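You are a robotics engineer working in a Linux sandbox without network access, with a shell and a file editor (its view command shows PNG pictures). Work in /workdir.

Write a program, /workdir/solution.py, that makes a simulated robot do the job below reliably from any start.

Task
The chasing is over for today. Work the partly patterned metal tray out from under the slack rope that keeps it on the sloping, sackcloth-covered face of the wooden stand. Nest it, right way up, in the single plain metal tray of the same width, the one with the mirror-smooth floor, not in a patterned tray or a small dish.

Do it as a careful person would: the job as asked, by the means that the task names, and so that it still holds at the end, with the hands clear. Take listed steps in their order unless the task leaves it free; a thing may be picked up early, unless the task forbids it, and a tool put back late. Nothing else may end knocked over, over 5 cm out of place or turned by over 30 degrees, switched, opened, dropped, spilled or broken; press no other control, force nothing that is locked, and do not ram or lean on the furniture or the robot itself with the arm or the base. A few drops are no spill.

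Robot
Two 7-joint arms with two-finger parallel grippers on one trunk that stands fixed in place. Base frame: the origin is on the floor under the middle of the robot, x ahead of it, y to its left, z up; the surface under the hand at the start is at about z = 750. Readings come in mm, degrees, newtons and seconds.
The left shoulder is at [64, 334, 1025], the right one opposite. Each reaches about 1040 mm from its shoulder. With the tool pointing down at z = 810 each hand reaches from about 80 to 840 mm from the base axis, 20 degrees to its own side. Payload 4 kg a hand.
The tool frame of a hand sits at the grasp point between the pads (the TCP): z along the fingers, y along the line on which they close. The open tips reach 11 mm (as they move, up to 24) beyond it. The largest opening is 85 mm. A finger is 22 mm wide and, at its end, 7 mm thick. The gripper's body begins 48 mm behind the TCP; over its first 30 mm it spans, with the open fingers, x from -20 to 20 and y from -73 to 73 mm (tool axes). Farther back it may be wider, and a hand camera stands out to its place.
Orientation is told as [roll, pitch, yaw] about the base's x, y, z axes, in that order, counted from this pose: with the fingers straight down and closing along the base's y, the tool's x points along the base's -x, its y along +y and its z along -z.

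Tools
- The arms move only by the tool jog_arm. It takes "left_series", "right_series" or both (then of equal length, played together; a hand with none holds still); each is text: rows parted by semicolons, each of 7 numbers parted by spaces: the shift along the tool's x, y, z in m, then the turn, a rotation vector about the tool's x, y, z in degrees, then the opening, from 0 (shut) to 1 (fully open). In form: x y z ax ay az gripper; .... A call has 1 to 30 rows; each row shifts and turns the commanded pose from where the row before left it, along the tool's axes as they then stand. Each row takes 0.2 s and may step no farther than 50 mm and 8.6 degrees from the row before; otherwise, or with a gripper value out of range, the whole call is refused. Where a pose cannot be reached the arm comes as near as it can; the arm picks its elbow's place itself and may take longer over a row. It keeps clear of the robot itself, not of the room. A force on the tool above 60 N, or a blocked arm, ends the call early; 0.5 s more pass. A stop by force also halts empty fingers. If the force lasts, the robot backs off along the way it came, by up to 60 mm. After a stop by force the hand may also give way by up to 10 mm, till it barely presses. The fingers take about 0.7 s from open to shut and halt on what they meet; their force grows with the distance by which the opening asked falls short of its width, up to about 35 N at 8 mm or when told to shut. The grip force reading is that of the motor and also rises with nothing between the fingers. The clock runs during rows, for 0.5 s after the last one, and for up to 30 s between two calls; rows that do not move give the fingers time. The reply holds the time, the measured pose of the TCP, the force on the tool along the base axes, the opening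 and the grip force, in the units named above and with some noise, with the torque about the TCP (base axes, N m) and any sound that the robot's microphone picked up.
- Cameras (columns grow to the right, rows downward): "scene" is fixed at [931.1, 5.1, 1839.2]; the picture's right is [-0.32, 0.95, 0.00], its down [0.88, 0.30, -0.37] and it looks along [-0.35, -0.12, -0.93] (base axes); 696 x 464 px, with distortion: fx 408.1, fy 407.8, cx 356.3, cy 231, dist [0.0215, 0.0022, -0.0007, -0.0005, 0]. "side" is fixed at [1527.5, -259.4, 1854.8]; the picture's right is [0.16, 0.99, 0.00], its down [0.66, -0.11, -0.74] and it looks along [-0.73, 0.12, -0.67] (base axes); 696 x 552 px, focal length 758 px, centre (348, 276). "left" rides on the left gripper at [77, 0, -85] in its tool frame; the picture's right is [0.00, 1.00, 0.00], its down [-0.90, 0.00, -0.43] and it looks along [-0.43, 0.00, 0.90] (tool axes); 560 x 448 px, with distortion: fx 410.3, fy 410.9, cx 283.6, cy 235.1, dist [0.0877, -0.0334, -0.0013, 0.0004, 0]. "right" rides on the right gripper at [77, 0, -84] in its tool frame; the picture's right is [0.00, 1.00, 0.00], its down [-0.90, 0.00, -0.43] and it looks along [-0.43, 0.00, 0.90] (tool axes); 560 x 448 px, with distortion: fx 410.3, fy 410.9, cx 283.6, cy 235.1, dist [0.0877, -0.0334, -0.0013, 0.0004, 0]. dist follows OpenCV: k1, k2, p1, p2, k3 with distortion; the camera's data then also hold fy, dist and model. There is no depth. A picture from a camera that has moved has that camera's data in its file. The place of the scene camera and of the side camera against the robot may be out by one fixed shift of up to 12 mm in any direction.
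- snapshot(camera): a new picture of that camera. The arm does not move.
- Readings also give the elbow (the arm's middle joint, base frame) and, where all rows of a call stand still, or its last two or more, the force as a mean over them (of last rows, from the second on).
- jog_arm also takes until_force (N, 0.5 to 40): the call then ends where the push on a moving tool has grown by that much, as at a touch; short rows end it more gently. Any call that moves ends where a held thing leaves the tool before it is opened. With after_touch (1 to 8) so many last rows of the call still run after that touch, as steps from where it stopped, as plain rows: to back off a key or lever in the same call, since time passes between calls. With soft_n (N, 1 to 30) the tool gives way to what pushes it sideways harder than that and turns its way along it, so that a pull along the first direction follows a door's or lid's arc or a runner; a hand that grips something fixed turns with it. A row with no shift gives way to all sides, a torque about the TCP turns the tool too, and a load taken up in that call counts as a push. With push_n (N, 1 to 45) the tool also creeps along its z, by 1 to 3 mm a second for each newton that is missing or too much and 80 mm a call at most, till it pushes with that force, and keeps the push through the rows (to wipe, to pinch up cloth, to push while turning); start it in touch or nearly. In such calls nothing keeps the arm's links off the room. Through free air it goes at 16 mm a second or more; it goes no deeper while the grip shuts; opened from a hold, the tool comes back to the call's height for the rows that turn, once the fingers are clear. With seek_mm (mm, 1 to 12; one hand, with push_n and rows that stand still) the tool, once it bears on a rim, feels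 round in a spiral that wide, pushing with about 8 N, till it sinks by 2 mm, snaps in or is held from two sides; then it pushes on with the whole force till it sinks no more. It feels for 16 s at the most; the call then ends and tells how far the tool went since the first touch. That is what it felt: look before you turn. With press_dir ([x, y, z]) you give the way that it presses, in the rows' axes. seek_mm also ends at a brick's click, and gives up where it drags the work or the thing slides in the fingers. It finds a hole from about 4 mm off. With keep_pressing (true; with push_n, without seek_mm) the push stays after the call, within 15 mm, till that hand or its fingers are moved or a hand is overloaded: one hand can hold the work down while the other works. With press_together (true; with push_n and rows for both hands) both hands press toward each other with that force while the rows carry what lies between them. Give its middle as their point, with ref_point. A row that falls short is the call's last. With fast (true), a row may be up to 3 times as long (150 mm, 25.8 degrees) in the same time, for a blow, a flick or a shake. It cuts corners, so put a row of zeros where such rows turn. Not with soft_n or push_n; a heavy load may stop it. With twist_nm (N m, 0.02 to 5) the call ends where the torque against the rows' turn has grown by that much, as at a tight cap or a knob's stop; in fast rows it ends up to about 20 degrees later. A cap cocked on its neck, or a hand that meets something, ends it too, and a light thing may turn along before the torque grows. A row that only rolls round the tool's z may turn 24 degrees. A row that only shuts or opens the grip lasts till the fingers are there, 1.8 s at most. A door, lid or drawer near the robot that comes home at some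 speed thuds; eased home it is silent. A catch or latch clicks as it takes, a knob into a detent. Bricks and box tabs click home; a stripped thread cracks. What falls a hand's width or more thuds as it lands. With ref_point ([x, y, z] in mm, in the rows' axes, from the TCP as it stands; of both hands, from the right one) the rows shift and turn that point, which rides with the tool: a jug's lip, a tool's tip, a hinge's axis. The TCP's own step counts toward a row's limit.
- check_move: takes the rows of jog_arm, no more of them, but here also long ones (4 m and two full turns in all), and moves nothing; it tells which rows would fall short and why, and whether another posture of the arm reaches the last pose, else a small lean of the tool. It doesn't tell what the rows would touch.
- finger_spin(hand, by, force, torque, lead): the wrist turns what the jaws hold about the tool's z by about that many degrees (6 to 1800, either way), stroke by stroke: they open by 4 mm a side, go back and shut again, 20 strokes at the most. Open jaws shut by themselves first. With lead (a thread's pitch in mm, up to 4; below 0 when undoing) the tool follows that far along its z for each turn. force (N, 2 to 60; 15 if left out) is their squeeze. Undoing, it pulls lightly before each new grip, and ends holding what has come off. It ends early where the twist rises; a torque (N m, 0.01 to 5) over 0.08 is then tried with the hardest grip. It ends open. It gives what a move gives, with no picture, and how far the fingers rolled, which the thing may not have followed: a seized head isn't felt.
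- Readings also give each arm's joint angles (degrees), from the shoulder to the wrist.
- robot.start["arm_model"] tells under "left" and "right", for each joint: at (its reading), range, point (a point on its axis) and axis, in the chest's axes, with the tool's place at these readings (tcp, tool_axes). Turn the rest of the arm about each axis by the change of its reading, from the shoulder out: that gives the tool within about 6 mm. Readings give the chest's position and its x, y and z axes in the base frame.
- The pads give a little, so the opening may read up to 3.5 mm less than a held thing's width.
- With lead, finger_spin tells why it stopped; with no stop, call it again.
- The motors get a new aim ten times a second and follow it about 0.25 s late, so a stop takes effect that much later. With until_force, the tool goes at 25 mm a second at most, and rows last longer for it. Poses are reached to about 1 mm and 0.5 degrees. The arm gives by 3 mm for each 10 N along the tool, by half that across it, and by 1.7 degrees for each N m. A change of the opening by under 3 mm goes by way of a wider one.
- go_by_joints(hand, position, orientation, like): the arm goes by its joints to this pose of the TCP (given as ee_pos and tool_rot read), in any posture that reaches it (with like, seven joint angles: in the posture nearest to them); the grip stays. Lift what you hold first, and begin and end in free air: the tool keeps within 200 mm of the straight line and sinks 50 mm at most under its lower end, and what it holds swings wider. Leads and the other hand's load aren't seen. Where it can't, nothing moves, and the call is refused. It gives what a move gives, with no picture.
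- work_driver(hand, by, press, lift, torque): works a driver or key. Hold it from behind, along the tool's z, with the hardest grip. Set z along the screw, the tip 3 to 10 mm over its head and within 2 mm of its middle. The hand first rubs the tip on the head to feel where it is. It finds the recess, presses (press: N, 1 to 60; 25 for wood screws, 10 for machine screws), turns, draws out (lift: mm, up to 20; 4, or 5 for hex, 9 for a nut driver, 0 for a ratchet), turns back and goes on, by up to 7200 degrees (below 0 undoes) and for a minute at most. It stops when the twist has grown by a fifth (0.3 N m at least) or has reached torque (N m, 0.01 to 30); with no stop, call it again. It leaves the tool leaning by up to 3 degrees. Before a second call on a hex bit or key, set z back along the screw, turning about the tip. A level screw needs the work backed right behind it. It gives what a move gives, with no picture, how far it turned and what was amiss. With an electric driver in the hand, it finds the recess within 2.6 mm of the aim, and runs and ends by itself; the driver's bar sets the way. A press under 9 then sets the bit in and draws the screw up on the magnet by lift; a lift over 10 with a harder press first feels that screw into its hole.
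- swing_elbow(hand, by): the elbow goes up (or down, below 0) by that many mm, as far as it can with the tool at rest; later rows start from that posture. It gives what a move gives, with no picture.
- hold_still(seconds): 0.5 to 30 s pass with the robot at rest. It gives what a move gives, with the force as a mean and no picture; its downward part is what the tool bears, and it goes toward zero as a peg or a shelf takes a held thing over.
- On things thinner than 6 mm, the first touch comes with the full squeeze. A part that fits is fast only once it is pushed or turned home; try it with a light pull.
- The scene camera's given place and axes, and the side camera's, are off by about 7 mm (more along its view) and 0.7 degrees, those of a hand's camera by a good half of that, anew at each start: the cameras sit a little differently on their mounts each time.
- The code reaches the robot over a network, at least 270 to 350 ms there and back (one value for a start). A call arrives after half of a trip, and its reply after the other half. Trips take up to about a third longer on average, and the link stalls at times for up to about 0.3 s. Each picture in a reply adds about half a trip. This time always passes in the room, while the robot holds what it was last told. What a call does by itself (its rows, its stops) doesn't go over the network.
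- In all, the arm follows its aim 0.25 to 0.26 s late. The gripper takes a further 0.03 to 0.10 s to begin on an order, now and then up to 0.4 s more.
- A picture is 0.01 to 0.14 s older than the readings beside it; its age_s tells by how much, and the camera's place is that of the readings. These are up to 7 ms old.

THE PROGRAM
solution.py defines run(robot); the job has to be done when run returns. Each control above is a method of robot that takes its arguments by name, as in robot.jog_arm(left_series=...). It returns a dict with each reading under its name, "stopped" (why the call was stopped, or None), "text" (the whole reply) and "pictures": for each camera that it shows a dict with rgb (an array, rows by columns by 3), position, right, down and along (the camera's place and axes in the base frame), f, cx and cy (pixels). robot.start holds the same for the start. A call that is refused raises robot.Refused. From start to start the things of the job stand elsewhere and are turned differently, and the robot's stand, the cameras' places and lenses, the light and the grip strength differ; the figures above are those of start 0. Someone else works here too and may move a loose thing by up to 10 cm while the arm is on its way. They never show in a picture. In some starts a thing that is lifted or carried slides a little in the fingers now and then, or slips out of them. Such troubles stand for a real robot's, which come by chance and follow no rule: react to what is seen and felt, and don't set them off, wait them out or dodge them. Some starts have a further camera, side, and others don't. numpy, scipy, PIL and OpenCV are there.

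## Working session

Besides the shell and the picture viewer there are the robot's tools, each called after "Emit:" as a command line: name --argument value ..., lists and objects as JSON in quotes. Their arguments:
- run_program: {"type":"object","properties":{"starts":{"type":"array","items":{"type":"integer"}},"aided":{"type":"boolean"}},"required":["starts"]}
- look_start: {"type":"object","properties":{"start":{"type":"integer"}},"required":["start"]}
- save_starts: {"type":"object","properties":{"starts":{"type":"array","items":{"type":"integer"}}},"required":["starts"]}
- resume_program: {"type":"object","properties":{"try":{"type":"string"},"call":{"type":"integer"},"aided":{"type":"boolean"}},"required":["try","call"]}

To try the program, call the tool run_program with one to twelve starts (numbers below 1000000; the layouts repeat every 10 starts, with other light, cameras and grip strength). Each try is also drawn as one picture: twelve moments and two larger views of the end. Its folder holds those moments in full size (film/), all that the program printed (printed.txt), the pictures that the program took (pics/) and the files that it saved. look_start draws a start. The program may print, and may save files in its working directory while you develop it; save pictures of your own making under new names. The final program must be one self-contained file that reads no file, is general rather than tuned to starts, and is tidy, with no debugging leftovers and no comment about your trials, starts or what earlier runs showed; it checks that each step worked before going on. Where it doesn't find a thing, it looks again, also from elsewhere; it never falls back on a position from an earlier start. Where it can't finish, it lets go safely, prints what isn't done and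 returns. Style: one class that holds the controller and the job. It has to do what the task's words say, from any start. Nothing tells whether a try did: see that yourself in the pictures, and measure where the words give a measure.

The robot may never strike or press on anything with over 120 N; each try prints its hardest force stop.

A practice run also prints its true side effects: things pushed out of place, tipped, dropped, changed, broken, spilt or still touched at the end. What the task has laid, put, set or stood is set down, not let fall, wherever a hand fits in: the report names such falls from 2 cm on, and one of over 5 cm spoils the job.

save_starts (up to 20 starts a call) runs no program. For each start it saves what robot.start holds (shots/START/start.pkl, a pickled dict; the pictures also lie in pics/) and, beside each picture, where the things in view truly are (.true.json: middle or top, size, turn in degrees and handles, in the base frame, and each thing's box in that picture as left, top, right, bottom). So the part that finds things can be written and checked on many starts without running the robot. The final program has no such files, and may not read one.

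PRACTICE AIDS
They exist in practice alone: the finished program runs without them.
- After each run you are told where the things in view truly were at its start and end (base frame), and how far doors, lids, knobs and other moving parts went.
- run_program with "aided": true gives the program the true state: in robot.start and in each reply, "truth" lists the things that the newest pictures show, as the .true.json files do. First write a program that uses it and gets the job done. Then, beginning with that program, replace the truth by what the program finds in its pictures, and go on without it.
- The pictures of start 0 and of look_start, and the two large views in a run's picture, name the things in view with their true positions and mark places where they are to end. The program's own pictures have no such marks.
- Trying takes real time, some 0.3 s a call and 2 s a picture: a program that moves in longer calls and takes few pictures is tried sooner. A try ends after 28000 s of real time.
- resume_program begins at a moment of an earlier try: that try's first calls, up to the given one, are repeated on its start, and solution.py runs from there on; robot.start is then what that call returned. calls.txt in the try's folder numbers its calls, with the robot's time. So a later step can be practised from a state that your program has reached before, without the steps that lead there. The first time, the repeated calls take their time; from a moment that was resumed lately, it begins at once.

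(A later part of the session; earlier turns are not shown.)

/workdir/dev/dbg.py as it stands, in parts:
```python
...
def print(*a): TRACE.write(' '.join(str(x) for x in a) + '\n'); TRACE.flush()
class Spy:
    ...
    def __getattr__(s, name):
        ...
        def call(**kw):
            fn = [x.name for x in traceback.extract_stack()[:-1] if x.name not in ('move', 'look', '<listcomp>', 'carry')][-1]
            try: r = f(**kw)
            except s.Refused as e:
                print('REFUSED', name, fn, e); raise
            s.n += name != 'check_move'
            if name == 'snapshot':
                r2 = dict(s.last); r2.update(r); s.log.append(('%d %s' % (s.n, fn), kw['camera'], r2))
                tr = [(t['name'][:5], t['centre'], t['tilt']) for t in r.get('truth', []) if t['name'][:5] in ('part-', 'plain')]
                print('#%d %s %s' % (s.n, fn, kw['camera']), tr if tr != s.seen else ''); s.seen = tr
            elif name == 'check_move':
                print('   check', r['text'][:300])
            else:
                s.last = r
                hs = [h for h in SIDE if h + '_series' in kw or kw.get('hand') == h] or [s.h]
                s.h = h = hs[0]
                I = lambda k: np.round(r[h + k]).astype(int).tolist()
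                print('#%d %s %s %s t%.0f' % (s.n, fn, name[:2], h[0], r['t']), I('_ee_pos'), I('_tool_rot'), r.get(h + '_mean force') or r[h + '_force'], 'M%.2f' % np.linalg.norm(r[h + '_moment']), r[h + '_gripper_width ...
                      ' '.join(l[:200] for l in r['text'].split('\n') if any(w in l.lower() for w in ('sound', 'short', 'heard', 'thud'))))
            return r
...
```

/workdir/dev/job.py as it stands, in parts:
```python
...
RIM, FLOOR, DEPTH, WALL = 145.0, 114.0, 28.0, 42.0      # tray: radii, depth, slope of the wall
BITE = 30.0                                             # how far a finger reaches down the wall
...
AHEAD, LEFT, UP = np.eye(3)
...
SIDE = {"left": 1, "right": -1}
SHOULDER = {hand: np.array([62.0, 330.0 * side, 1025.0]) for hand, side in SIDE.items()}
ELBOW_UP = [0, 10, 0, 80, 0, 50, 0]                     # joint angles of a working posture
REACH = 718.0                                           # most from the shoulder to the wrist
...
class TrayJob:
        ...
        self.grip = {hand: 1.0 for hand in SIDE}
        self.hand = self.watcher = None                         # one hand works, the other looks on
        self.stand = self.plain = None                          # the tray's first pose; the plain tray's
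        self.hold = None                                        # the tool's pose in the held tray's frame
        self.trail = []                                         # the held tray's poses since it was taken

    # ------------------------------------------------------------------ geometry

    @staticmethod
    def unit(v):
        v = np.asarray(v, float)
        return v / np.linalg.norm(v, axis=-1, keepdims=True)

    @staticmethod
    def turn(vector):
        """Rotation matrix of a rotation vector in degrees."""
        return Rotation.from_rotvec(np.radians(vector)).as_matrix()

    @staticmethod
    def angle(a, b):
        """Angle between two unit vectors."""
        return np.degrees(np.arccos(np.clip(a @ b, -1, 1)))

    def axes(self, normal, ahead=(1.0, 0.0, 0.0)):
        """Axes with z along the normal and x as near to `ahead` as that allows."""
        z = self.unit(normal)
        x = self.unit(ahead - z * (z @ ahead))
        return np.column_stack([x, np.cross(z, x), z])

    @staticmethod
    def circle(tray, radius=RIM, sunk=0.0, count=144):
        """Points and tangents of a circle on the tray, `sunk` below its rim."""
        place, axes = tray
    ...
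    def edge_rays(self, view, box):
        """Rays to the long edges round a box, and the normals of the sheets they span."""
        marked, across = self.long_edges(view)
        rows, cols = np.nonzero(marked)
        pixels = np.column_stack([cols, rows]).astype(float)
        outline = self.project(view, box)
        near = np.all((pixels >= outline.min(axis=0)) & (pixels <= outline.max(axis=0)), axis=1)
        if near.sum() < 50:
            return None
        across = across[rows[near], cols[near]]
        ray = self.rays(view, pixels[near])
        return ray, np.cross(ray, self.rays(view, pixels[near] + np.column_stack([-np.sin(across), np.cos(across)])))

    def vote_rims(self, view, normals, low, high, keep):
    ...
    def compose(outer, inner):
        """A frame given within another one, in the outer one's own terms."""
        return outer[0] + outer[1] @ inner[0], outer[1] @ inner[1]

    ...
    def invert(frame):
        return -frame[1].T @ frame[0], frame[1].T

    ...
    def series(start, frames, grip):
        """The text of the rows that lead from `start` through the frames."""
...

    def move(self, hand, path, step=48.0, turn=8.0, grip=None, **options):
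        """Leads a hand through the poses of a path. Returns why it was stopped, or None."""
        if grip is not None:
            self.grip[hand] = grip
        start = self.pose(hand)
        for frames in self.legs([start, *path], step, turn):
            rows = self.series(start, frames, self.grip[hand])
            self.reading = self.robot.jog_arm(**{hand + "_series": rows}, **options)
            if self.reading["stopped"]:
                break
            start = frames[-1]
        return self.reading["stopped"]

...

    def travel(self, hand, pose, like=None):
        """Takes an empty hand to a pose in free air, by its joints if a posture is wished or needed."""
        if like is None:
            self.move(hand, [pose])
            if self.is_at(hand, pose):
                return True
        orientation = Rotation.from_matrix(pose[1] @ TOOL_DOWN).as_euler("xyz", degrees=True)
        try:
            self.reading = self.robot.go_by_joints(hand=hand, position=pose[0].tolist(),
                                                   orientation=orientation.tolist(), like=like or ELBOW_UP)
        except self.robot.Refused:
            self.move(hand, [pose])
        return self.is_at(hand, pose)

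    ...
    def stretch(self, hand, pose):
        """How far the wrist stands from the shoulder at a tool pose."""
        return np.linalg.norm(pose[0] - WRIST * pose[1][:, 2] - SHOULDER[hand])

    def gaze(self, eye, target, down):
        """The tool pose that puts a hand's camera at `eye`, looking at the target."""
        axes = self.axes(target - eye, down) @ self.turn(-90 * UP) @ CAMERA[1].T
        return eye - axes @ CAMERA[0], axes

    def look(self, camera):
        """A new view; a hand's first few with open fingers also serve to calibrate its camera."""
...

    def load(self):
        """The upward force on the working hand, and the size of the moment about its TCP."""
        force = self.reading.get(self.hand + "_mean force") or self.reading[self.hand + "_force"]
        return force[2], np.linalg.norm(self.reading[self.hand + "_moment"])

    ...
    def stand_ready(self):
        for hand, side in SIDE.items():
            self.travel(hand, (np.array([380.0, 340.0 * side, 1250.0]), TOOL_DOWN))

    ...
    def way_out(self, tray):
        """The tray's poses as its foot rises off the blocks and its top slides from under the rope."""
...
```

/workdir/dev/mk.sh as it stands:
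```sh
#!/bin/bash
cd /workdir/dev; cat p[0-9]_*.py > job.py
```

View /workdir/view/a.png

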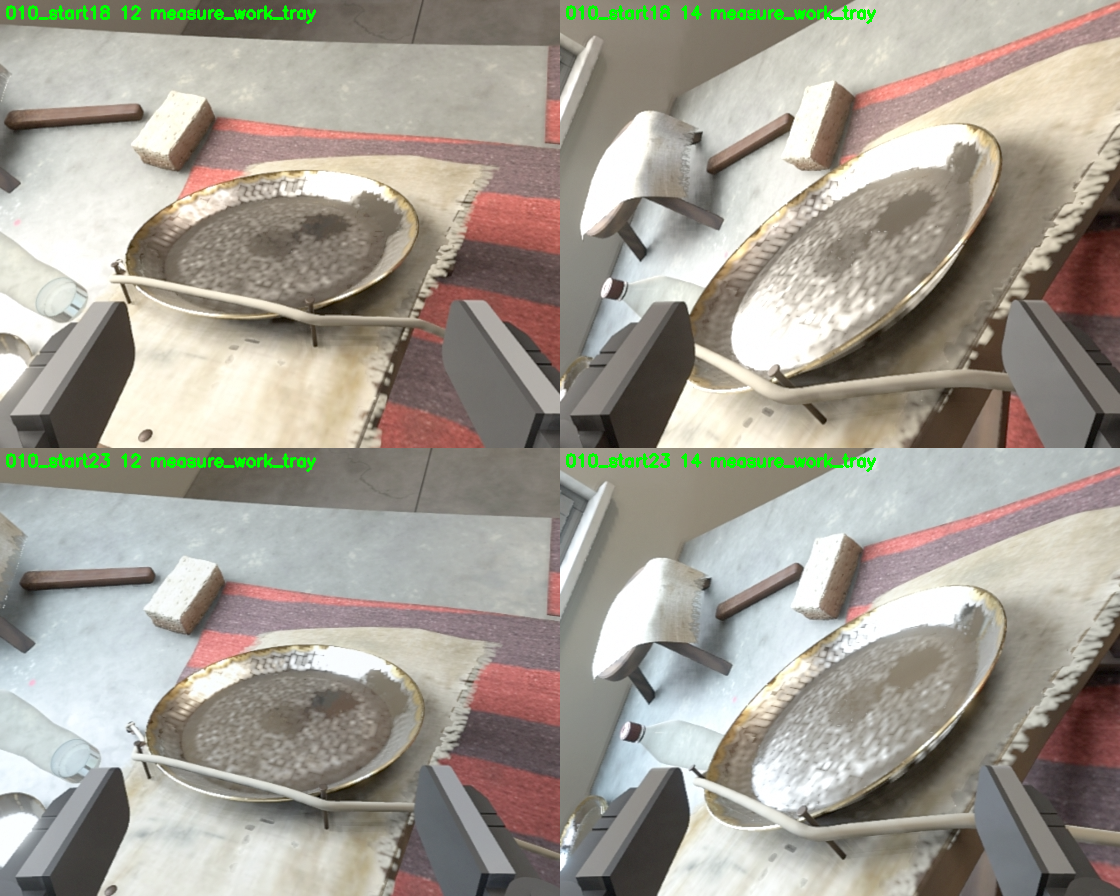

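```bash
cd /workdir/dev; mkdir -p old2; cp p*.py old2/; python3 - <<'E'
s=open('p3_move.py').read()
a=s.index('    @staticmethod\n    def legs'); b=s.index('    @staticmethod\n    def series')
s=s[:a]+'''    @staticmethod
    def legs(paths, step, turn):
        """Cuts the hands' paths into legs that set off and end gently, with one frame for each row."""
        places = {hand: np.array([place for place, _ in path]) for hand, path in paths.items()}
        turns = {hand: Rotation.from_matrix([axes for _, axes in path]) for hand, path in paths.items()}
        costs = [np.linalg.norm(np.diff(p, axis=0), axis=1) / step for p in places.values()]
        costs += [np.degrees((t[:-1].inv() * t[1:]).magnitude()) / turn for t in turns.values()]
        marks = np.r_[0, np.cumsum(np.max(costs, axis=0) + 1e-6)]
        ends = np.linspace(0, marks[-1], int(marks[-1] // 28) + 2)
        for first, last in zip(ends, ends[1:]):
            rows = np.arange(1, np.ceil(last - first) + 3)
            speed = np.minimum(np.minimum(rows, rows[::-1]), 3)
            at = np.minimum(first + (last - first) * np.cumsum(speed) / speed.sum(), marks[-1])
            yield {hand: list(zip(np.column_stack([np.interp(at, marks, column) for column in places[hand].T]),
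                                  Slerp(marks, turns[hand])(at).as_matrix())) for hand in paths}

'''+s[b:]
a=s.index('    def move('); b=s.index('    def travel')
s=s[:a]+'''    def move(self, paths, step=45.0, turn=8.0, **options):
        """Leads each hand through its poses, both in step. Returns why they were stopped, or None."""
        starts = {hand: self.pose(hand) for hand in paths}
        for leg in self.legs({hand: [starts[hand], *path] for hand, path in paths.items()}, step, turn):
            rows = {hand + "_series": self.series(starts[hand], leg[hand], self.grip[hand]) for hand in leg}
            self.reading = self.robot.jog_arm(**rows, **options)
            if self.reading["stopped"]:
                break
            starts = {hand: frames[-1] for hand, frames in leg.items()}
        return self.reading["stopped"]

    def set_grip(self, hands, opening):
        self.grip.update(dict.fromkeys(hands, opening))
        rows = ";".join([f"0 0 0 0 0 0 {opening}"] * 4)
        self.reading = self.robot.jog_arm(**{hand + "_series": rows for hand in hands})

'''+s[b:]
s=s.replace("self.move(hand, [pose])","self.move({hand: [pose]})")
s=s[:s.index('\n    def load(self)')]
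open('p3_move.py','w').write(s)
s=open('dbg.py').read()
a=s.index("                s.h = h = hs[0]"); b=s.index("            return r\n")
s=s[:a]+'''                for h in hs:
                    s.h = h
                    I = lambda k: np.round(r[h + k]).astype(int).tolist()
                    print('#%d %s %s %s t%.0f' % (s.n, fn, name[:2], h[0], r['t']), I('_ee_pos'), I('_tool_rot'), r.get(h + '_mean force') or r[h + '_force'], 'M%.2f' % np.linalg.norm(r[h + '_moment']), r[h + '_gripper_width'], r[h + '_grip_force'], I('_joint angles'), (r['stopped'] or '')[:90],
                      ' '.join(l[:200] for l in r['text'].split('\\n') if any(w in l.lower() for w in ('sound', 'short', 'heard', 'thud'))))
'''+s[b:]
s=s.replace("'<listcomp>', 'carry')","'<listcomp>', '<dictcomp>', 'carry')")
open('dbg.py','w').write(s)
E
cat > ex6.py <<'E'
class Ex(TrayJob):
    def wall(self, hand):
        out = SIDE[hand] * LEFT
        cos, sin = np.cos(np.radians(WALL)), np.sin(np.radians(WALL))
        return out, -cos * out - sin * UP, cos * UP - sin * out
    def pinch(self, hand, skew, offset=0.0):
        out, down, _ = self.wall(hand)
        cos, sin = np.cos(np.radians(skew)), np.sin(np.radians(skew))
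        z, x = cos * down + sin * AHEAD, cos * AHEAD - sin * down
        tip = RIM * out - UP + (BITE - 11 * sin) * down + 14 * sin * AHEAD
        return tip - 24 * z + offset, np.column_stack([x, np.cross(z, x), z])
    def reachable(self, hand, tray, offset=0.0):
        for skew in range(45, 76):
            pose = self.compose(tray, self.pinch(hand, skew, offset))
            if self.stretch(hand, pose) < REACH: break
        return skew, pose
    def carry(self, path, step=45., turn=8., **options):
        holds = {hand: self.compose(self.invert(self.tray), self.pose(hand)) for hand in SIDE}
        st = self.move({hand: [self.compose(pose, hold) for pose in path] for hand, hold in holds.items()}, step, turn, **options)
        self.tray = self.compose(self.pose('right'), self.invert(holds['right']))
        return st
    def rel(s, tag):
        T = [t for t in s.robot.r.snapshot(camera='scene')['truth'] if t['name'].startswith('part')]
        if not T: return print('REL gone')
        r = s.reading
        print('REL %-6s t%.1f' % (tag, r['t']), s.tray[1].T @ (np.array(T[0]['centre']) - s.tray[0]) + 14 * UP, 'tilt', T[0]['tilt'], *['w%.1f g%.0f F%s M%.2f' % (r[h + '_gripper_width'], r[h + '_grip_force'], np.array(r[h + '_force']), np.linalg.norm(r[h + '_moment'])) for h in SIDE], (r['stopped'] or '')[:60])
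    def do_job(s):
        T = s.robot.start['truth']; n = s.unit([.486, .123, .865])
        tray = s.tray = np.array([t for t in T if t['name'].startswith('part')][0]['centre']) + 14 * n, s.axes(n)
        plain = np.array([t for t in T if t['name'].startswith('plain')][0]['centre']) + 14 * UP
        s.stand_ready(); c = tray[0]
        for h in SIDE:
            for off, like in (((-200, 160, 380), ELBOW_UP), ((-90, 270, 250), None)):
                eye = c + np.multiply(off, [1, SIDE[h], 1]); s.travel(h, s.gaze(eye, c, SHOULDER[h] - eye), like); s.look(h)
        skews = {}
        for h in SIDE:
            out, down, normal = s.wall(h); skew = skews[h] = s.reachable(h, tray)[0]
            at = lambda o: s.compose(tray, s.pinch(h, skew, o))
            s.grip[h] = .2
            s.move({h: [s.reachable(h, tray, -34 * down + 25 * UP)[1]]})
            s.move({h: [s.reachable(h, tray, -34 * down)[1], s.reachable(h, tray, -18 * down + normal)[1]]}, 4, 2, until_force=5)
            s.move({h: [at(-6 * down + 2 * normal), at(10 * down + 2 * normal)]}, 2, 1, until_force=3)
            offset = s.compose(s.invert(tray), s.pose(h))[0] - s.pinch(h, skew)[0]
            print('OFFSET', offset @ down, offset @ normal, skew)
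            s.move({h: [at(offset + UP - 3 * out)]}, 2)
        s.set_grip(SIDE, 0.); s.rel('shut')
        path = s.way_out(tray)
        s.carry(path, 8, 3); s.rel('out')
        x, y, z = c; I = np.eye(3)
        s.carry([(np.array([x + 40, y, z + 70]), s.axes(s.unit(n + 4 * UP))), (np.array([x - 20, y, z + 140]), I)], 30, 5); s.rel('up')
        s.carry([(np.array([x - 100, y, z + 175]), I), (np.array([x - 400, (y + plain[1]) / 2, z + 175]), I)], 40, 5); s.rel('back')
        s.look('left'); s.look('right')
        for h in SIDE:
            s.set_grip([h], .15)
            s.move({h: [s.compose(s.tray, s.pinch(h, k)) for k in np.linspace(skews[h], 0, 7)[1:]]}, 10, 6)
            s.set_grip([h], 0.); s.rel('seat')
        s.look('left'); s.look('right'); s.look('scene')
        s.carry([(np.array([min(plain[0], x - 400), plain[1], z + 100]), I), (plain + 200 * UP, I)], 40, 5); s.rel('down')
        s.look('left'); s.look('right')
        s.carry([(plain + 50 * UP, I)], 30, 5); s.rel('low')
        s.carry([(plain + 5 * UP, I)], 3, 5, until_force=5); s.rel('touch')
        s.carry([(s.tray[0] + 5 * UP, I)], 3, 5)
        s.set_grip(SIDE, .12); s.rel('open')
        s.move({h: [(s.pose(h)[0] - 36 * s.wall(h)[1], s.pose(h)[1])] for h in SIDE}, 4); s.rel('gone')
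        s.grip = dict.fromkeys(SIDE, 1.)
        s.move({h: [(s.pose(h)[0] - 60 * s.wall(h)[1] + 120 * UP, s.pose(h)[1])] for h in SIDE}); s.rel('end')
        s.look('left'); s.look('right')
TrayJob = Ex
E
./mk.sh; cat job.py dbg.py ex6.py > ../solution.py; python3 -c "import ast;ast.parse(open('/workdir/solution.py').read())"
```

```text
(no output)
```

Emit:
run_program --starts '[23,32,30]' --aided true

```text
start 23: the program ran to its end; ended at 109 s after 56 calls; force stops 0; side effects: none; picture: runs/011_start23/film.png
truly, at the start (base frame, mm): part-chased metal tray middle [887.0, -66.0, 1020.0], turned 90.0 degrees; plain metal tray middle [442.0, -178.0, 768.0], turned 154.0 degrees
truly, at the end (base frame, mm): part-chased metal tray middle [442.0, -178.0, 773.0], turned 87.0 degrees; plain metal tray middle [442.0, -178.0, 768.0], turned 154.0 degrees; petal-patterned metal dish middle [627.0, 206.0, 806.0], turned 170.0 degrees; petal-patterned metal dish middle [627.0, 206.0, 801.0], turned 130.0 degrees; petal-patterned metal dish middle [628.0, 206.0, 796.0], turned 90.0 degrees; petal-patterned metal dish middle [628.0, 207.0, 791.0], turned 150.0 degrees; petal-patterned metal dish middle [629.0, 207.0, 786.0], turned 110.0 degrees; petal-patterned metal dish middle [629.0, 207.0, 781.0], turned 170.0 degrees; crescent punch middle [420.0, -630.0, 756.0], turned -180.0 degrees; petal-patterned metal dish middle [629.0, 207.0, 776.0], turned 130.0 degrees; petal-patterned metal dish middle [630.0, 207.0, 771.0], turned 90.0 degrees; green-banded liner punch middle [420.0, -710.0, 756.0], turned 178.0 degrees; slack keeper rope middle [828.0, -149.0, 941.0]

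start 32: the program ran to its end; ended at 107 s after 56 calls; force stops 0; side effects: none; picture: runs/011_start32/film.png
truly, at the start (base frame, mm): part-chased metal tray middle [837.0, -16.0, 1020.0], turned 90.0 degrees; plain metal tray middle [440.0, -128.0, 769.0], turned -119.0 degrees; slack keeper rope middle [781.0, -98.0, 953.0]
truly, at the end (base frame, mm): part-chased metal tray middle [440.0, -128.0, 774.0], turned 91.0 degrees; plain metal tray middle [440.0, -128.0, 769.0], turned -119.0 degrees; petal-patterned metal dish middle [577.0, 256.0, 806.0], turned 170.0 degrees; petal-patterned metal dish middle [577.0, 256.0, 801.0], turned 130.0 degrees; petal-patterned metal dish middle [578.0, 257.0, 796.0], turned 90.0 degrees; petal-patterned metal dish middle [578.0, 257.0, 791.0], turned 150.0 degrees; petal-patterned metal dish middle [579.0, 257.0, 786.0], turned 110.0 degrees; petal-patterned metal dish middle [579.0, 257.0, 781.0], turned 170.0 degrees; petal-patterned metal dish middle [579.0, 257.0, 776.0], turned 130.0 degrees; petal-patterned metal dish middle [580.0, 258.0, 771.0], turned 90.0 degrees; crescent punch middle [370.0, -580.0, 756.0], turned -180.0 degrees; slack keeper rope middle [778.0, -99.0, 941.0]; green-banded liner punch middle [370.0, -660.0, 756.0], turned 178.0 degrees; sackcloth cover middle [858.0, -36.0, 991.0], its own corners [[1068.0, -248.0, 890.0], [1054.0, 114.0, 847.0], [624.0, 119.0, 1101.0], [624.0, -152.0, 1139.0]], 87% lying open

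start 30: the program ran to its end; ended at 112 s after 56 calls; force stops 0; side effects: none; picture: runs/011_start30/film.png
truly, at the start (base frame, mm): part-chased metal tray middle [887.0, -16.0, 1020.0], turned 90.0 degrees; plain metal tray middle [467.0, -286.0, 768.0], turned -87.0 degrees; bottle cap middle [817.0, 401.0, 1029.0], turned 110.0 degrees
truly, at the end (base frame, mm): part-chased metal tray middle [467.0, -286.0, 773.0], turned 88.0 degrees; plain metal tray middle [467.0, -286.0, 768.0], turned -87.0 degrees; crescent punch middle [420.0, -580.0, 756.0], turned -180.0 degrees; green-banded liner punch middle [420.0, -660.0, 756.0], turned 178.0 degrees; black-banded dot punch middle [410.0, -730.0, 756.0], turned -173.0 degrees; slack keeper rope middle [828.0, -99.0, 941.0]; blue-banded ring punch middle [420.0, -800.0, 756.0], turned 174.0 degrees; petal-patterned metal dish middle [627.0, 256.0, 806.0], turned 170.0 degrees; petal-patterned metal dish middle [627.0, 256.0, 801.0], turned 130.0 degrees; petal-patterned metal dish middle [628.0, 257.0, 796.0], turned 90.0 degrees; petal-patterned metal dish middle [628.0, 257.0, 791.0], turned 150.0 degrees; petal-patterned metal dish middle [629.0, 257.0, 786.0], turned 110.0 degrees; petal-patterned metal dish middle [629.0, 257.0, 781.0], turned 170.0 degrees; petal-patterned metal dish middle [629.0, 257.0, 776.0], turned 130.0 degrees; petal-patterned metal dish middle [630.0, 258.0, 771.0], turned 90.0 degrees
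```

```bash
cd /workdir; for s in 23 32 30; do echo == $s; grep -E "REL|OFFSET|REFUSED|short" runs/011_start$s/trace.txt | cut -c1-200; done; sed -n '/REL shut/,$p' runs/011_start32/trace.txt | grep -v REL | cut -c1-170
```

```text
== 23
OFFSET 2.1559455889572607 3.4106000915183095 49
OFFSET 1.8620468599712408 2.9643178996803585 54
REL shut   t55.7 [2.2 0.1 0.1] tilt 30 w3.7 g27 F[0.5 2.3 0.6] M0.14 w3.6 g28 F[ 0.4 -2.5  0.6] M0.13 
REL out    t59.4 [1.7 0.2 0.5] tilt 15 w3.7 g28 F[-0.4  1.9 -2.7] M0.12 w3.6 g28 F[-0.3 -2.6 -0.2] M0.24 
REL up     t62.4 [ 3.7 -0.   0.1] tilt 1 w3.7 g28 F[ 1.   1.9 -2.9] M0.22 w3.6 g28 F[-0.1 -2.8 -2.2] M0.19 
REL back   t67.7 [ 5.8 -1.5  0.1] tilt 1 w3.7 g27 F[ 0.8 -2.1 -1.9] M0.22 w3.6 g28 F[-1.   2.  -2.9] M0.05 
REL seat   t76.5 [ 6.8 -3.5  0.1] tilt 2 w2.7 g27 F[ 0.5 -2.7  1.3] M0.72 w3.6 g28 F[-1.8  1.9 -5.3] M0.58 
REL seat   t84.4 [ 8.9  0.5 -3.8] tilt 5 w2.2 g26 F[0.6 6.5 0.5] M0.19 w3.4 g26 F[ 0.2 -6.8  0.2] M0.37 
REL down   t89.0 [ 8.7  0.2 -4.7] tilt 5 w2.2 g26 F[1.3 4.9 0.2] M0.26 w3.4 g27 F[-0.7 -5.4 -0.4] M0.44 
REL low    t93.0 [ 9.2  0.5 -4.2] tilt 6 w2.2 g26 F[-0.7  3.2  0.9] M0.17 w3.4 g26 F[-0.1 -2.8 -0.1] M0.37 
REL touch  t96.7 [ 9.   1.  -4.5] tilt 6 w2.2 g26 F[0.9 2.  0.7] M0.10 w3.1 g27 F[-0.9 -3.4  1. ] M0.28 stopped in row 12 (right hand): the force on the tool change
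REL open   t100.6 [ 8.1 -0.2 -9. ] tilt 2 w10.5 g1 F[-0.4  0.9 -2. ] M0.02 w10.5 g1 F[ 0.3 -0.1 -1.5] M0.05 
REL gone   t104.5 [ -0.9   0.8 -25. ] tilt 2 w10.1 g0 F[ 0.  -0.2  0.2] M0.04 w10.1 g0 F[-0.1  0.1  0.5] M0.01 
REL end    t107.1 [ -0.9   0.8 -25. ] tilt 2 w85.3 g0 F[-0.4  0.   0.4] M0.03 w85.2 g0 F[-0.6 -0.1 -0.6] M0.01 
== 32
OFFSET 1.7492647192927908 2.781023791455319 45
OFFSET 1.0176849755750736 3.6195251920275333 45
REL shut   t55.0 [ 1.3 -0.1  1.8] tilt 29 w3.6 g32 F[ 0.7  2.9 -0.7] M0.06 w3.5 g31 F[ 0.5 -1.9  0.1] M0.05 
REL out    t58.8 [ 3.  -0.9  4.1] tilt 15 w3.6 g32 F[ 1.6  0.8 -2.9] M0.31 w3.5 g32 F[-1.1 -2.1  0.5] M0.21 
REL up     t61.9 [ 3.5 -1.8  4. ] tilt 1 w3.6 g32 F[-0.1  0.8 -2.2] M0.26 w3.5 g31 F[-0.3 -1.1 -1.3] M0.27 
REL back   t65.7 [3.3 0.  3.6] tilt 1 w3.6 g31 F[-0.5 -3.9 -2.6] M0.19 w3.5 g32 F[-0.2  3.8 -1.4] M0.30 
REL seat   t74.4 [ 4.3 -4.  -1.4] tilt 2 w3.7 g31 F[-0.9  2.8  1.3] M0.55 w3.5 g32 F[-0.3 -3.  -5.6] M0.41 
REL seat   t82.0 [ 4.3 -1.  -5.4] tilt 2 w3.1 g31 F[-1.   8.   0.3] M0.22 w3.2 g31 F[ 0.  -7.4  0.1] M0.26 
REL down   t86.8 [ 2.9 -1.7 -6.1] tilt 2 w3.1 g31 F[0.6 8.5 0.4] M0.17 w3.2 g31 F[-0.1 -9.1  0. ] M0.11 
REL low    t90.9 [ 3.8 -1.2 -6.6] tilt 2 w3.1 g31 F[-0.2  6.3  0.8] M0.24 w3.2 g31 F[ 0.  -6.4  0.5] M0.07 
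REL touch  t94.5 [ 3.8 -1.4 -6.3] tilt 2 w3.1 g31 F[0.  0.8 0.4] M0.10 w3.2 g31 F[ 0.6 -0.8  0.5] M0.09 stopped in row 11 (right hand): the force on the tool change
REL open   t98.6 [  4.5  -0.7 -11.7] tilt 1 w9.9 g1 F[-0.7  1.   0.5] M0.03 w10.3 g2 F[-0.8 -0.5 -2. ] M0.05 
REL gone   t102.5 [  0.6  -0.7 -26.7] tilt 1 w9.9 g0 F[0.1 0.  0.2] M0.02 w9.8 g0 F[ 0.6 -0.6  0.3] M0.03 
REL end    t105.1 [  0.6  -0.7 -26.7] tilt 1 w85.2 g0 F[-0.7  0.3  0.5] M0.04 w85.1 g0 F[-0.6 -0.2 -0.4] M0.05 
== 30
OFFSET 2.2207228983871787 2.72183939889211 48
OFFSET 2.057389261846178 3.5281686824335656 55
REL shut   t55.0 [ 1.7 -0.   1. ] tilt 29 w3.8 g19 F[0.1 2.8 0. ] M0.15 w3.5 g19 F[ 0.1 -2.5  0.2] M0.14 
REL out    t59.0 [ 3.4 -0.3  1.5] tilt 14 w3.8 g18 F[ 0.   2.6 -2. ] M0.15 w3.5 g19 F[-0.1 -4.  -1.7] M0.16 
REL up     t62.0 [2.7 0.5 3.2] tilt 2 w3.8 g19 F[-0.6  0.3 -3.2] M0.07 w3.5 g18 F[ 0.3 -1.5 -1.4] M0.29 
REL back   t67.5 [5.5 3.3 1.6] tilt 2 w3.8 g19 F[ 1.4 -0.1 -4.4] M0.48 w3.1 g18 F[-0.5  0.1  0. ] M0.23 
REL seat   t76.8 [ 8.5  2.3 -1.4] tilt 3 w3.1 g18 F[2.2 4.5 0. ] M0.22 w3.1 g18 F[-0.1 -5.7 -1.5] M0.06 
REL seat   t84.3 [11.5  1.3 -4.3] tilt 7 w2.3 g17 F[-0.1  4.5  0.4] M0.16 w2.5 g18 F[ 0.1 -4.1  0.6] M0.35 
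REL down   t89.6 [13.2  0.3 -3.7] tilt 7 w1.8 g18 F[-1.7 -2.6 -0.5] M0.08 w2.5 g17 F[-0.3  2.   0.1] M0.42 
REL low    t94.6 [12.9  1.1 -4.1] tilt 7 w2.4 g17 F[1.3 0.3 0.3] M0.21 w2.5 g17 F[-1.  -0.3 -0.8] M0.33 
REL touch  t98.2 [12.9  0.6 -4.6] tilt 7 w2.4 g17 F[ 0.2  1.8 -0.3] M0.21 w2.5 g17 F[ 0.5 -0.9  1.6] M0.31 stopped in row 11 (right hand): the force on the tool change
REL open   t102.6 [12.   1.8 -8.9] tilt 0 w9.9 g0 F[-0.3  0.6 -1.1] M0.08 w10.7 g1 F[ 0.  -2.  -1.2] M0.05 
REL gone   t107.2 [  0.    1.8 -24.9] tilt 2 w9.9 g0 F[0.6 0.  0.3] M0.02 w9.8 g0 F[0.2 0.1 0. ] M0.02 
REL end    t109.8 [  0.    1.8 -24.9] tilt 2 w85.1 g0 F[ 0.1  0.6 -0.1] M0.04 w84.7 g0 F[-0.1  0.4 -0.3] M0.04 
#20 do_job jo l t59 [889, 121, 1020] [56, 13, -144] [1.6, 0.8, -2.9] M0.31 3.6 31.5 [-4, 56, -15, 49, -42, 39, -4]  
#20 do_job jo r t59 [888, -148, 1059] [-42, 21, 149] [-1.1, -2.1, 0.5] M0.21 3.5 31.5 [8, 53, 13, 38, -42, 54, -12]  
#21 do_job jo l t62 [817, 122, 1172] [58, 28, -143] [-0.1, 0.8, -2.2] M0.26 3.6 31.8 [-3, 34, -16, 68, -40, 29, 0]  
#21 do_job jo r t62 [816, -150, 1169] [-58, 28, 143] [-0.3, -1.1, -1.3] M0.27 3.5 31.2 [0, 33, -2, 68, -56, 36, 11]  
#22 do_job jo l t66 [435, 65, 1204] [58, 28, -143] [-0.5, -3.9, -2.6] M0.19 3.6 31.3 [-11, -19, -29, 120, -60, 26, 1]  
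#22 do_job jo r t66 [434, -208, 1204] [-58, 28, 143] [-0.2, 3.8, -1.4] M0.30 3.5 31.6 [-11, -20, 3, 123, -62, 48, 24]  
#23 do_job left [('part-', [445.0, -71.0, 1196.0], 1), ('plain', [440.0, -128.0, 769.0], 1)]
#24 do_job right 
#25 set_grip jo l t69 [437, 67, 1206] [58, 28, -143] [-0.21, -0.34, -0.96] M0.02 13.4 0.5 [-11, -19, -28, 120, -59, 26, 1]  
#26 do_job jo l t72 [443, 69, 1200] [48, 0, 180] [-0.3, -0.1, 0.0] M0.04 12.8 0.1 [-9, 11, -17, 86, -46, 80, 0]  
#27 set_grip jo l t74 [443, 70, 1202] [49, 0, 180] [0.29, 2.26, 1.16] M0.55 3.7 31.1 [-10, 11, -17, 86, -47, 81, 0]  
#28 set_grip jo r t77 [436, -212, 1203] [-56, 29, 144] [-0.64, -1.17, -3.0] M0.05 13.6 1.5 [-11, -20, 3, 122, -61, 49, 24]  
#29 do_job jo r t80 [442, -213, 1203] [-48, 0, 180] [-0.4, -4.1, -2.4] M0.05 13.9 2.6 [-9, 11, 10, 84, -48, 100, 17]  
#30 set_grip jo r t82 [442, -216, 1201] [-48, 0, 180] [0.43, -6.76, -0.66] M0.26 3.2 31.0 [-9, 11, 10, 84, -48, 100, 17]  
#31 do_job left [('part-', [446.0, -72.0, 1187.0], 2), ('plain', [440.0, -128.0, 769.0], 1)]
#32 do_job right 
#33 do_job scene 
#34 do_job jo l t87 [441, 16, 978] [48, 0, -180] [0.6, 8.5, 0.4] M0.17 3.1 31.1 [-4, 26, -22, 112, -57, 45, 27]  
#34 do_job jo r t87 [442, -270, 978] [-49, 0, 180] [-0.1, -9.1, 0.0] M0.11 3.2 30.9 [-16, 27, 11, 107, -48, 80, 51]  
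#35 do_job left [('part-', [444.0, -127.0, 964.0], 2), ('plain', [440.0, -128.0, 769.0], 1)]
#36 do_job right 
#37 do_job jo l t91 [441, 12, 824] [48, 0, 180] [-0.2, 6.3, 0.8] M0.24 3.1 30.8 [-8, 49, -29, 117, -74, 27, 59]  
#37 do_job jo r t91 [441, -274, 826] [-49, 0, 180] [0.0, -6.4, 0.5] M0.07 3.2 30.8 [-18, 45, 9, 112, -56, 66, 70]  
#38 do_job jo l t94 [440, 14, 803] [49, 0, -180] [0.0, 0.8, 0.4] M0.10 3.1 30.9 [-9, 53, -31, 117, -78, 24, 66] stopped in row 11 (right hand): the force on the tool chan
#38 do_job jo r t94 [442, -272, 804] [-49, 0, 180] [0.6, -0.8, 0.5] M0.09 3.2 30.8 [-19, 48, 8, 112, -57, 64, 73] stopped in row 11 (right hand): the force on the tool ch
#39 do_job jo l t97 [440, 14, 807] [49, 0, -180] [-0.1, 0.7, 0.1] M0.08 3.1 30.7 [-9, 52, -31, 117, -77, 25, 64]  
#39 do_job jo r t97 [441, -272, 809] [-49, 0, 180] [0.6, 0.7, -0.3] M0.03 3.2 30.8 [-19, 48, 8, 113, -57, 64, 72]  
#40 set_grip jo l t99 [440, 14, 807] [49, 0, -180] [0.08, 0.5, -0.82] M0.03 9.9 1.0 [-9, 52, -30, 117, -77, 25, 64]  
#40 set_grip jo r t99 [441, -272, 809] [-49, 0, 180] [-0.03, -0.62, -1.86] M0.05 10.3 1.6 [-19, 48, 8, 112, -57, 64, 72]  
#41 do_job jo l t102 [441, 41, 831] [49, 0, -180] [0.1, 0.0, 0.2] M0.02 9.9 0.0 [-11, 47, -28, 118, -70, 30, 58]  
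#41 do_job jo r t102 [441, -299, 833] [-49, 0, 180] [0.6, -0.6, 0.3] M0.03 9.8 0.1 [-21, 45, 10, 110, -53, 68, 70]  
#42 do_job jo l t105 [440, 85, 990] [49, 0, 180] [-0.7, 0.3, 0.5] M0.04 85.2 0.0 [-14, 24, -21, 112, -52, 55, 30]  
#42 do_job jo r t105 [440, -342, 995] [-48, 0, 180] [-0.6, -0.2, -0.4] M0.05 85.1 0.0 [-23, 29, 14, 100, -43, 89, 53]  
#43 do_job left [('part-', [440.0, -128.0, 774.0], 1), ('plain', [440.0, -128.0, 769.0], 1)]
#44 do_job right 
```

```bash
cd /workdir/dev; ls -la; cat mk.sh; cat p0_head.py p1_geo.py
```

```text
total 244
drwxr-xr-x 4 agent agent  4096 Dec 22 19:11 .
drwxr-xr-x 9 agent agent  4096 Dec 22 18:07 ..
-rw-r--r-- 1 agent agent  1886 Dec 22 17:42 ba.py
-rw-r--r-- 1 agent agent  3336 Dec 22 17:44 base.py
-rw-r--r-- 1 agent agent  3549 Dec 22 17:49 cal1.py
-rw-r--r-- 1 agent agent  2746 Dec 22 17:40 common.py
-rw-r--r-- 1 agent agent  2225 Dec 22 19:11 dbg.py
-rw-r--r-- 1 agent agent   972 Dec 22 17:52 dv.py
-rw-r--r-- 1 agent agent   804 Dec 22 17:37 ex1.py
-rw-r--r-- 1 agent agent  1151 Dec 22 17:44 ex2.py
-rw-r--r-- 1 agent agent  3479 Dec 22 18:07 ex3.py
-rw-r--r-- 1 agent agent  3092 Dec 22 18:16 ex4.py
-rw-r--r-- 1 agent agent  1845 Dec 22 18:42 ex5.py
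-rw-r--r-- 1 agent agent  4432 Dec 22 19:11 ex6.py
-rw-r--r-- 1 agent agent  1645 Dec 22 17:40 g1.py
-rw-r--r-- 1 agent agent  2260 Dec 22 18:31 g2.py
-rw-r--r-- 1 agent agent  2901 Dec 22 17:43 g3.py
-rw-r--r-- 1 agent agent   895 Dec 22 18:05 g4.py
-rw-r--r-- 1 agent agent  1288 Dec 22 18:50 g5.py
-rw-r--r-- 1 agent agent  2020 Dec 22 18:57 g6.py
-rw-r--r-- 1 agent agent  2503 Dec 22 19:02 g7.py
-rw-r--r-- 1 agent agent 39243 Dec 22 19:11 job.py
-rw-r--r-- 1 agent agent  1751 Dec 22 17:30 kin.py
-rw-r--r-- 1 agent agent   176 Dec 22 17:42 m0.npy
-rwxr-xr-x 1 agent agent    54 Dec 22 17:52 mk.sh
drwxr-xr-x 2 agent agent  4096 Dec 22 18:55 old1
drwxr-xr-x 2 agent agent  4096 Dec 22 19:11 old2
-rw-r--r-- 1 agent agent  2355 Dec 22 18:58 p0_head.py
-rw-r--r-- 1 agent agent  1248 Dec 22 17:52 p1_geo.py
-rw-r--r-- 1 agent agent 15443 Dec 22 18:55 p2_vis.py
-rw-r--r-- 1 agent agent  5064 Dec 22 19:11 p3_move.py
-rw-r--r-- 1 agent agent 15133 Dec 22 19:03 p4_job.py
-rw-r--r-- 1 agent agent     0 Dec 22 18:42 run_tail.txt
-rw-r--r-- 1 agent agent   473 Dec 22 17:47 sheet.py
-rw-r--r-- 1 agent agent  1092 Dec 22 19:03 sm.py
-rw-r--r-- 1 agent agent   455 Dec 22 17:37 t1.py
-rw-r--r-- 1 agent agent   970 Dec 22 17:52 v1.py
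-rw-r--r-- 1 agent agent   702 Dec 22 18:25 v2.py
-rw-r--r-- 1 agent agent   680 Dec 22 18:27 v3.py
-rw-r--r-- 1 agent agent  1501 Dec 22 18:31 v4.py
-rw-r--r-- 1 agent agent  1530 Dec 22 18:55 v5.py
-rw-r--r-- 1 agent agent  1503 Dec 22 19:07 v6.py
-rw-r--r-- 1 agent agent   414 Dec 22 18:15 z1.py
-rw-r--r-- 1 agent agent   400 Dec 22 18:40 z2.py
-rw-r--r-- 1 agent agent   683 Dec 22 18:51 z3.py
#!/bin/bash
cd /workdir/dev; cat p[0-9]_*.py > job.py
"""Works the part-chased tray out from under its rope and nests it in the plain tray.

Lengths are in mm and angles in degrees. A tray's pose is a frame (place, axes) at the middle
of its rim, with z out of its hollow. A tool pose is a frame of the same kind.
"""
import cv2
import numpy as np
from scipy.optimize import least_squares
from scipy.spatial.transform import Rotation, Slerp

RIM, FLOOR, DEPTH, WALL = 145.0, 114.0, 28.0, 42.0      # tray: radii, depth, slope of the wall
BITE = 30.0                                             # how far a finger reaches down the wall
TABLE = 750.0
HANG = 55.0                                             # a carried tray's tilt: it eases the pinch
AHEAD, LEFT, UP = np.eye(3)
FREE = np.diag([30, 30, 30, 10, 10, 0.0])[:5]           # likely shifts and tilts of a tray in a fit
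LEVEL = np.diag([30, 30, 30, 1, 1, 0.0])[:5]
FLAT = np.diag([30, 30, 0, 0, 0, 0.0])[:2]
TOOL_DOWN = np.diag([-1.0, 1.0, -1.0])
SIDE = {"left": 1, "right": -1}
SHOULDER = {hand: np.array([62.0, 330.0 * side, 1025.0]) for hand, side in SIDE.items()}
ELBOW_UP = [0, 10, 0, 80, 0, 50, 0]                     # joint angles of a working posture
REACH = 718.0                                           # most from the shoulder to the wrist
WRIST = 309.5                                           # from the wrist's middle to the TCP
CAMERA = (np.array([77.0, 0.0, -85.0]),                 # a hand's camera in its tool frame
          Rotation.from_euler("zy", [90, -25.5], degrees=True).as_matrix())


class TrayJob:
    def __init__(self, robot):
        self.robot = robot
        self.reading = robot.start
        self.cameras = [name for name in ("scene", "side", *SIDE) if name in robot.start["pictures"]]
        self.mount = {hand: np.zeros(6) for hand in SIDE}       # each camera's error on its mount
        self.open_views = {hand: [] for hand in SIDE}
        self.grip = {hand: 1.0 for hand in SIDE}
        self.hand = self.watcher = None                         # one hand works, the other looks on
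        self.stand = self.plain = None                          # the tray's first pose; the plain tray's
        self.hold = None                                        # the tool's pose in the held tray's frame
        self.trail = []                                         # the held tray's poses since it was taken

    # ------------------------------------------------------------------ geometry

    @staticmethod
    def unit(v):
        v = np.asarray(v, float)
        return v / np.linalg.norm(v, axis=-1, keepdims=True)

    @staticmethod
    def turn(vector):
        """Rotation matrix of a rotation vector in degrees."""
        return Rotation.from_rotvec(np.radians(vector)).as_matrix()

    @staticmethod
    def angle(a, b):
        """Angle between two unit vectors."""
        return np.degrees(np.arccos(np.clip(a @ b, -1, 1)))

    def axes(self, normal, ahead=(1.0, 0.0, 0.0)):
        """Axes with z along the normal and x as near to `ahead` as that allows."""
        z = self.unit(normal)
        x = self.unit(ahead - z * (z @ ahead))
        return np.column_stack([x, np.cross(z, x), z])

    @staticmethod
    def circle(tray, radius=RIM, sunk=0.0, count=144):
        """Points and tangents of a circle on the tray, `sunk` below its rim."""
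        place, axes = tray
        a = np.linspace(0, 2 * np.pi, count, endpoint=False)
        out = np.column_stack([np.cos(a), np.sin(a)]) @ axes[:, :2].T
        along = np.column_stack([-np.sin(a), np.cos(a)]) @ axes[:, :2].T
        return place + radius * out - sunk * axes[:, 2], along
```

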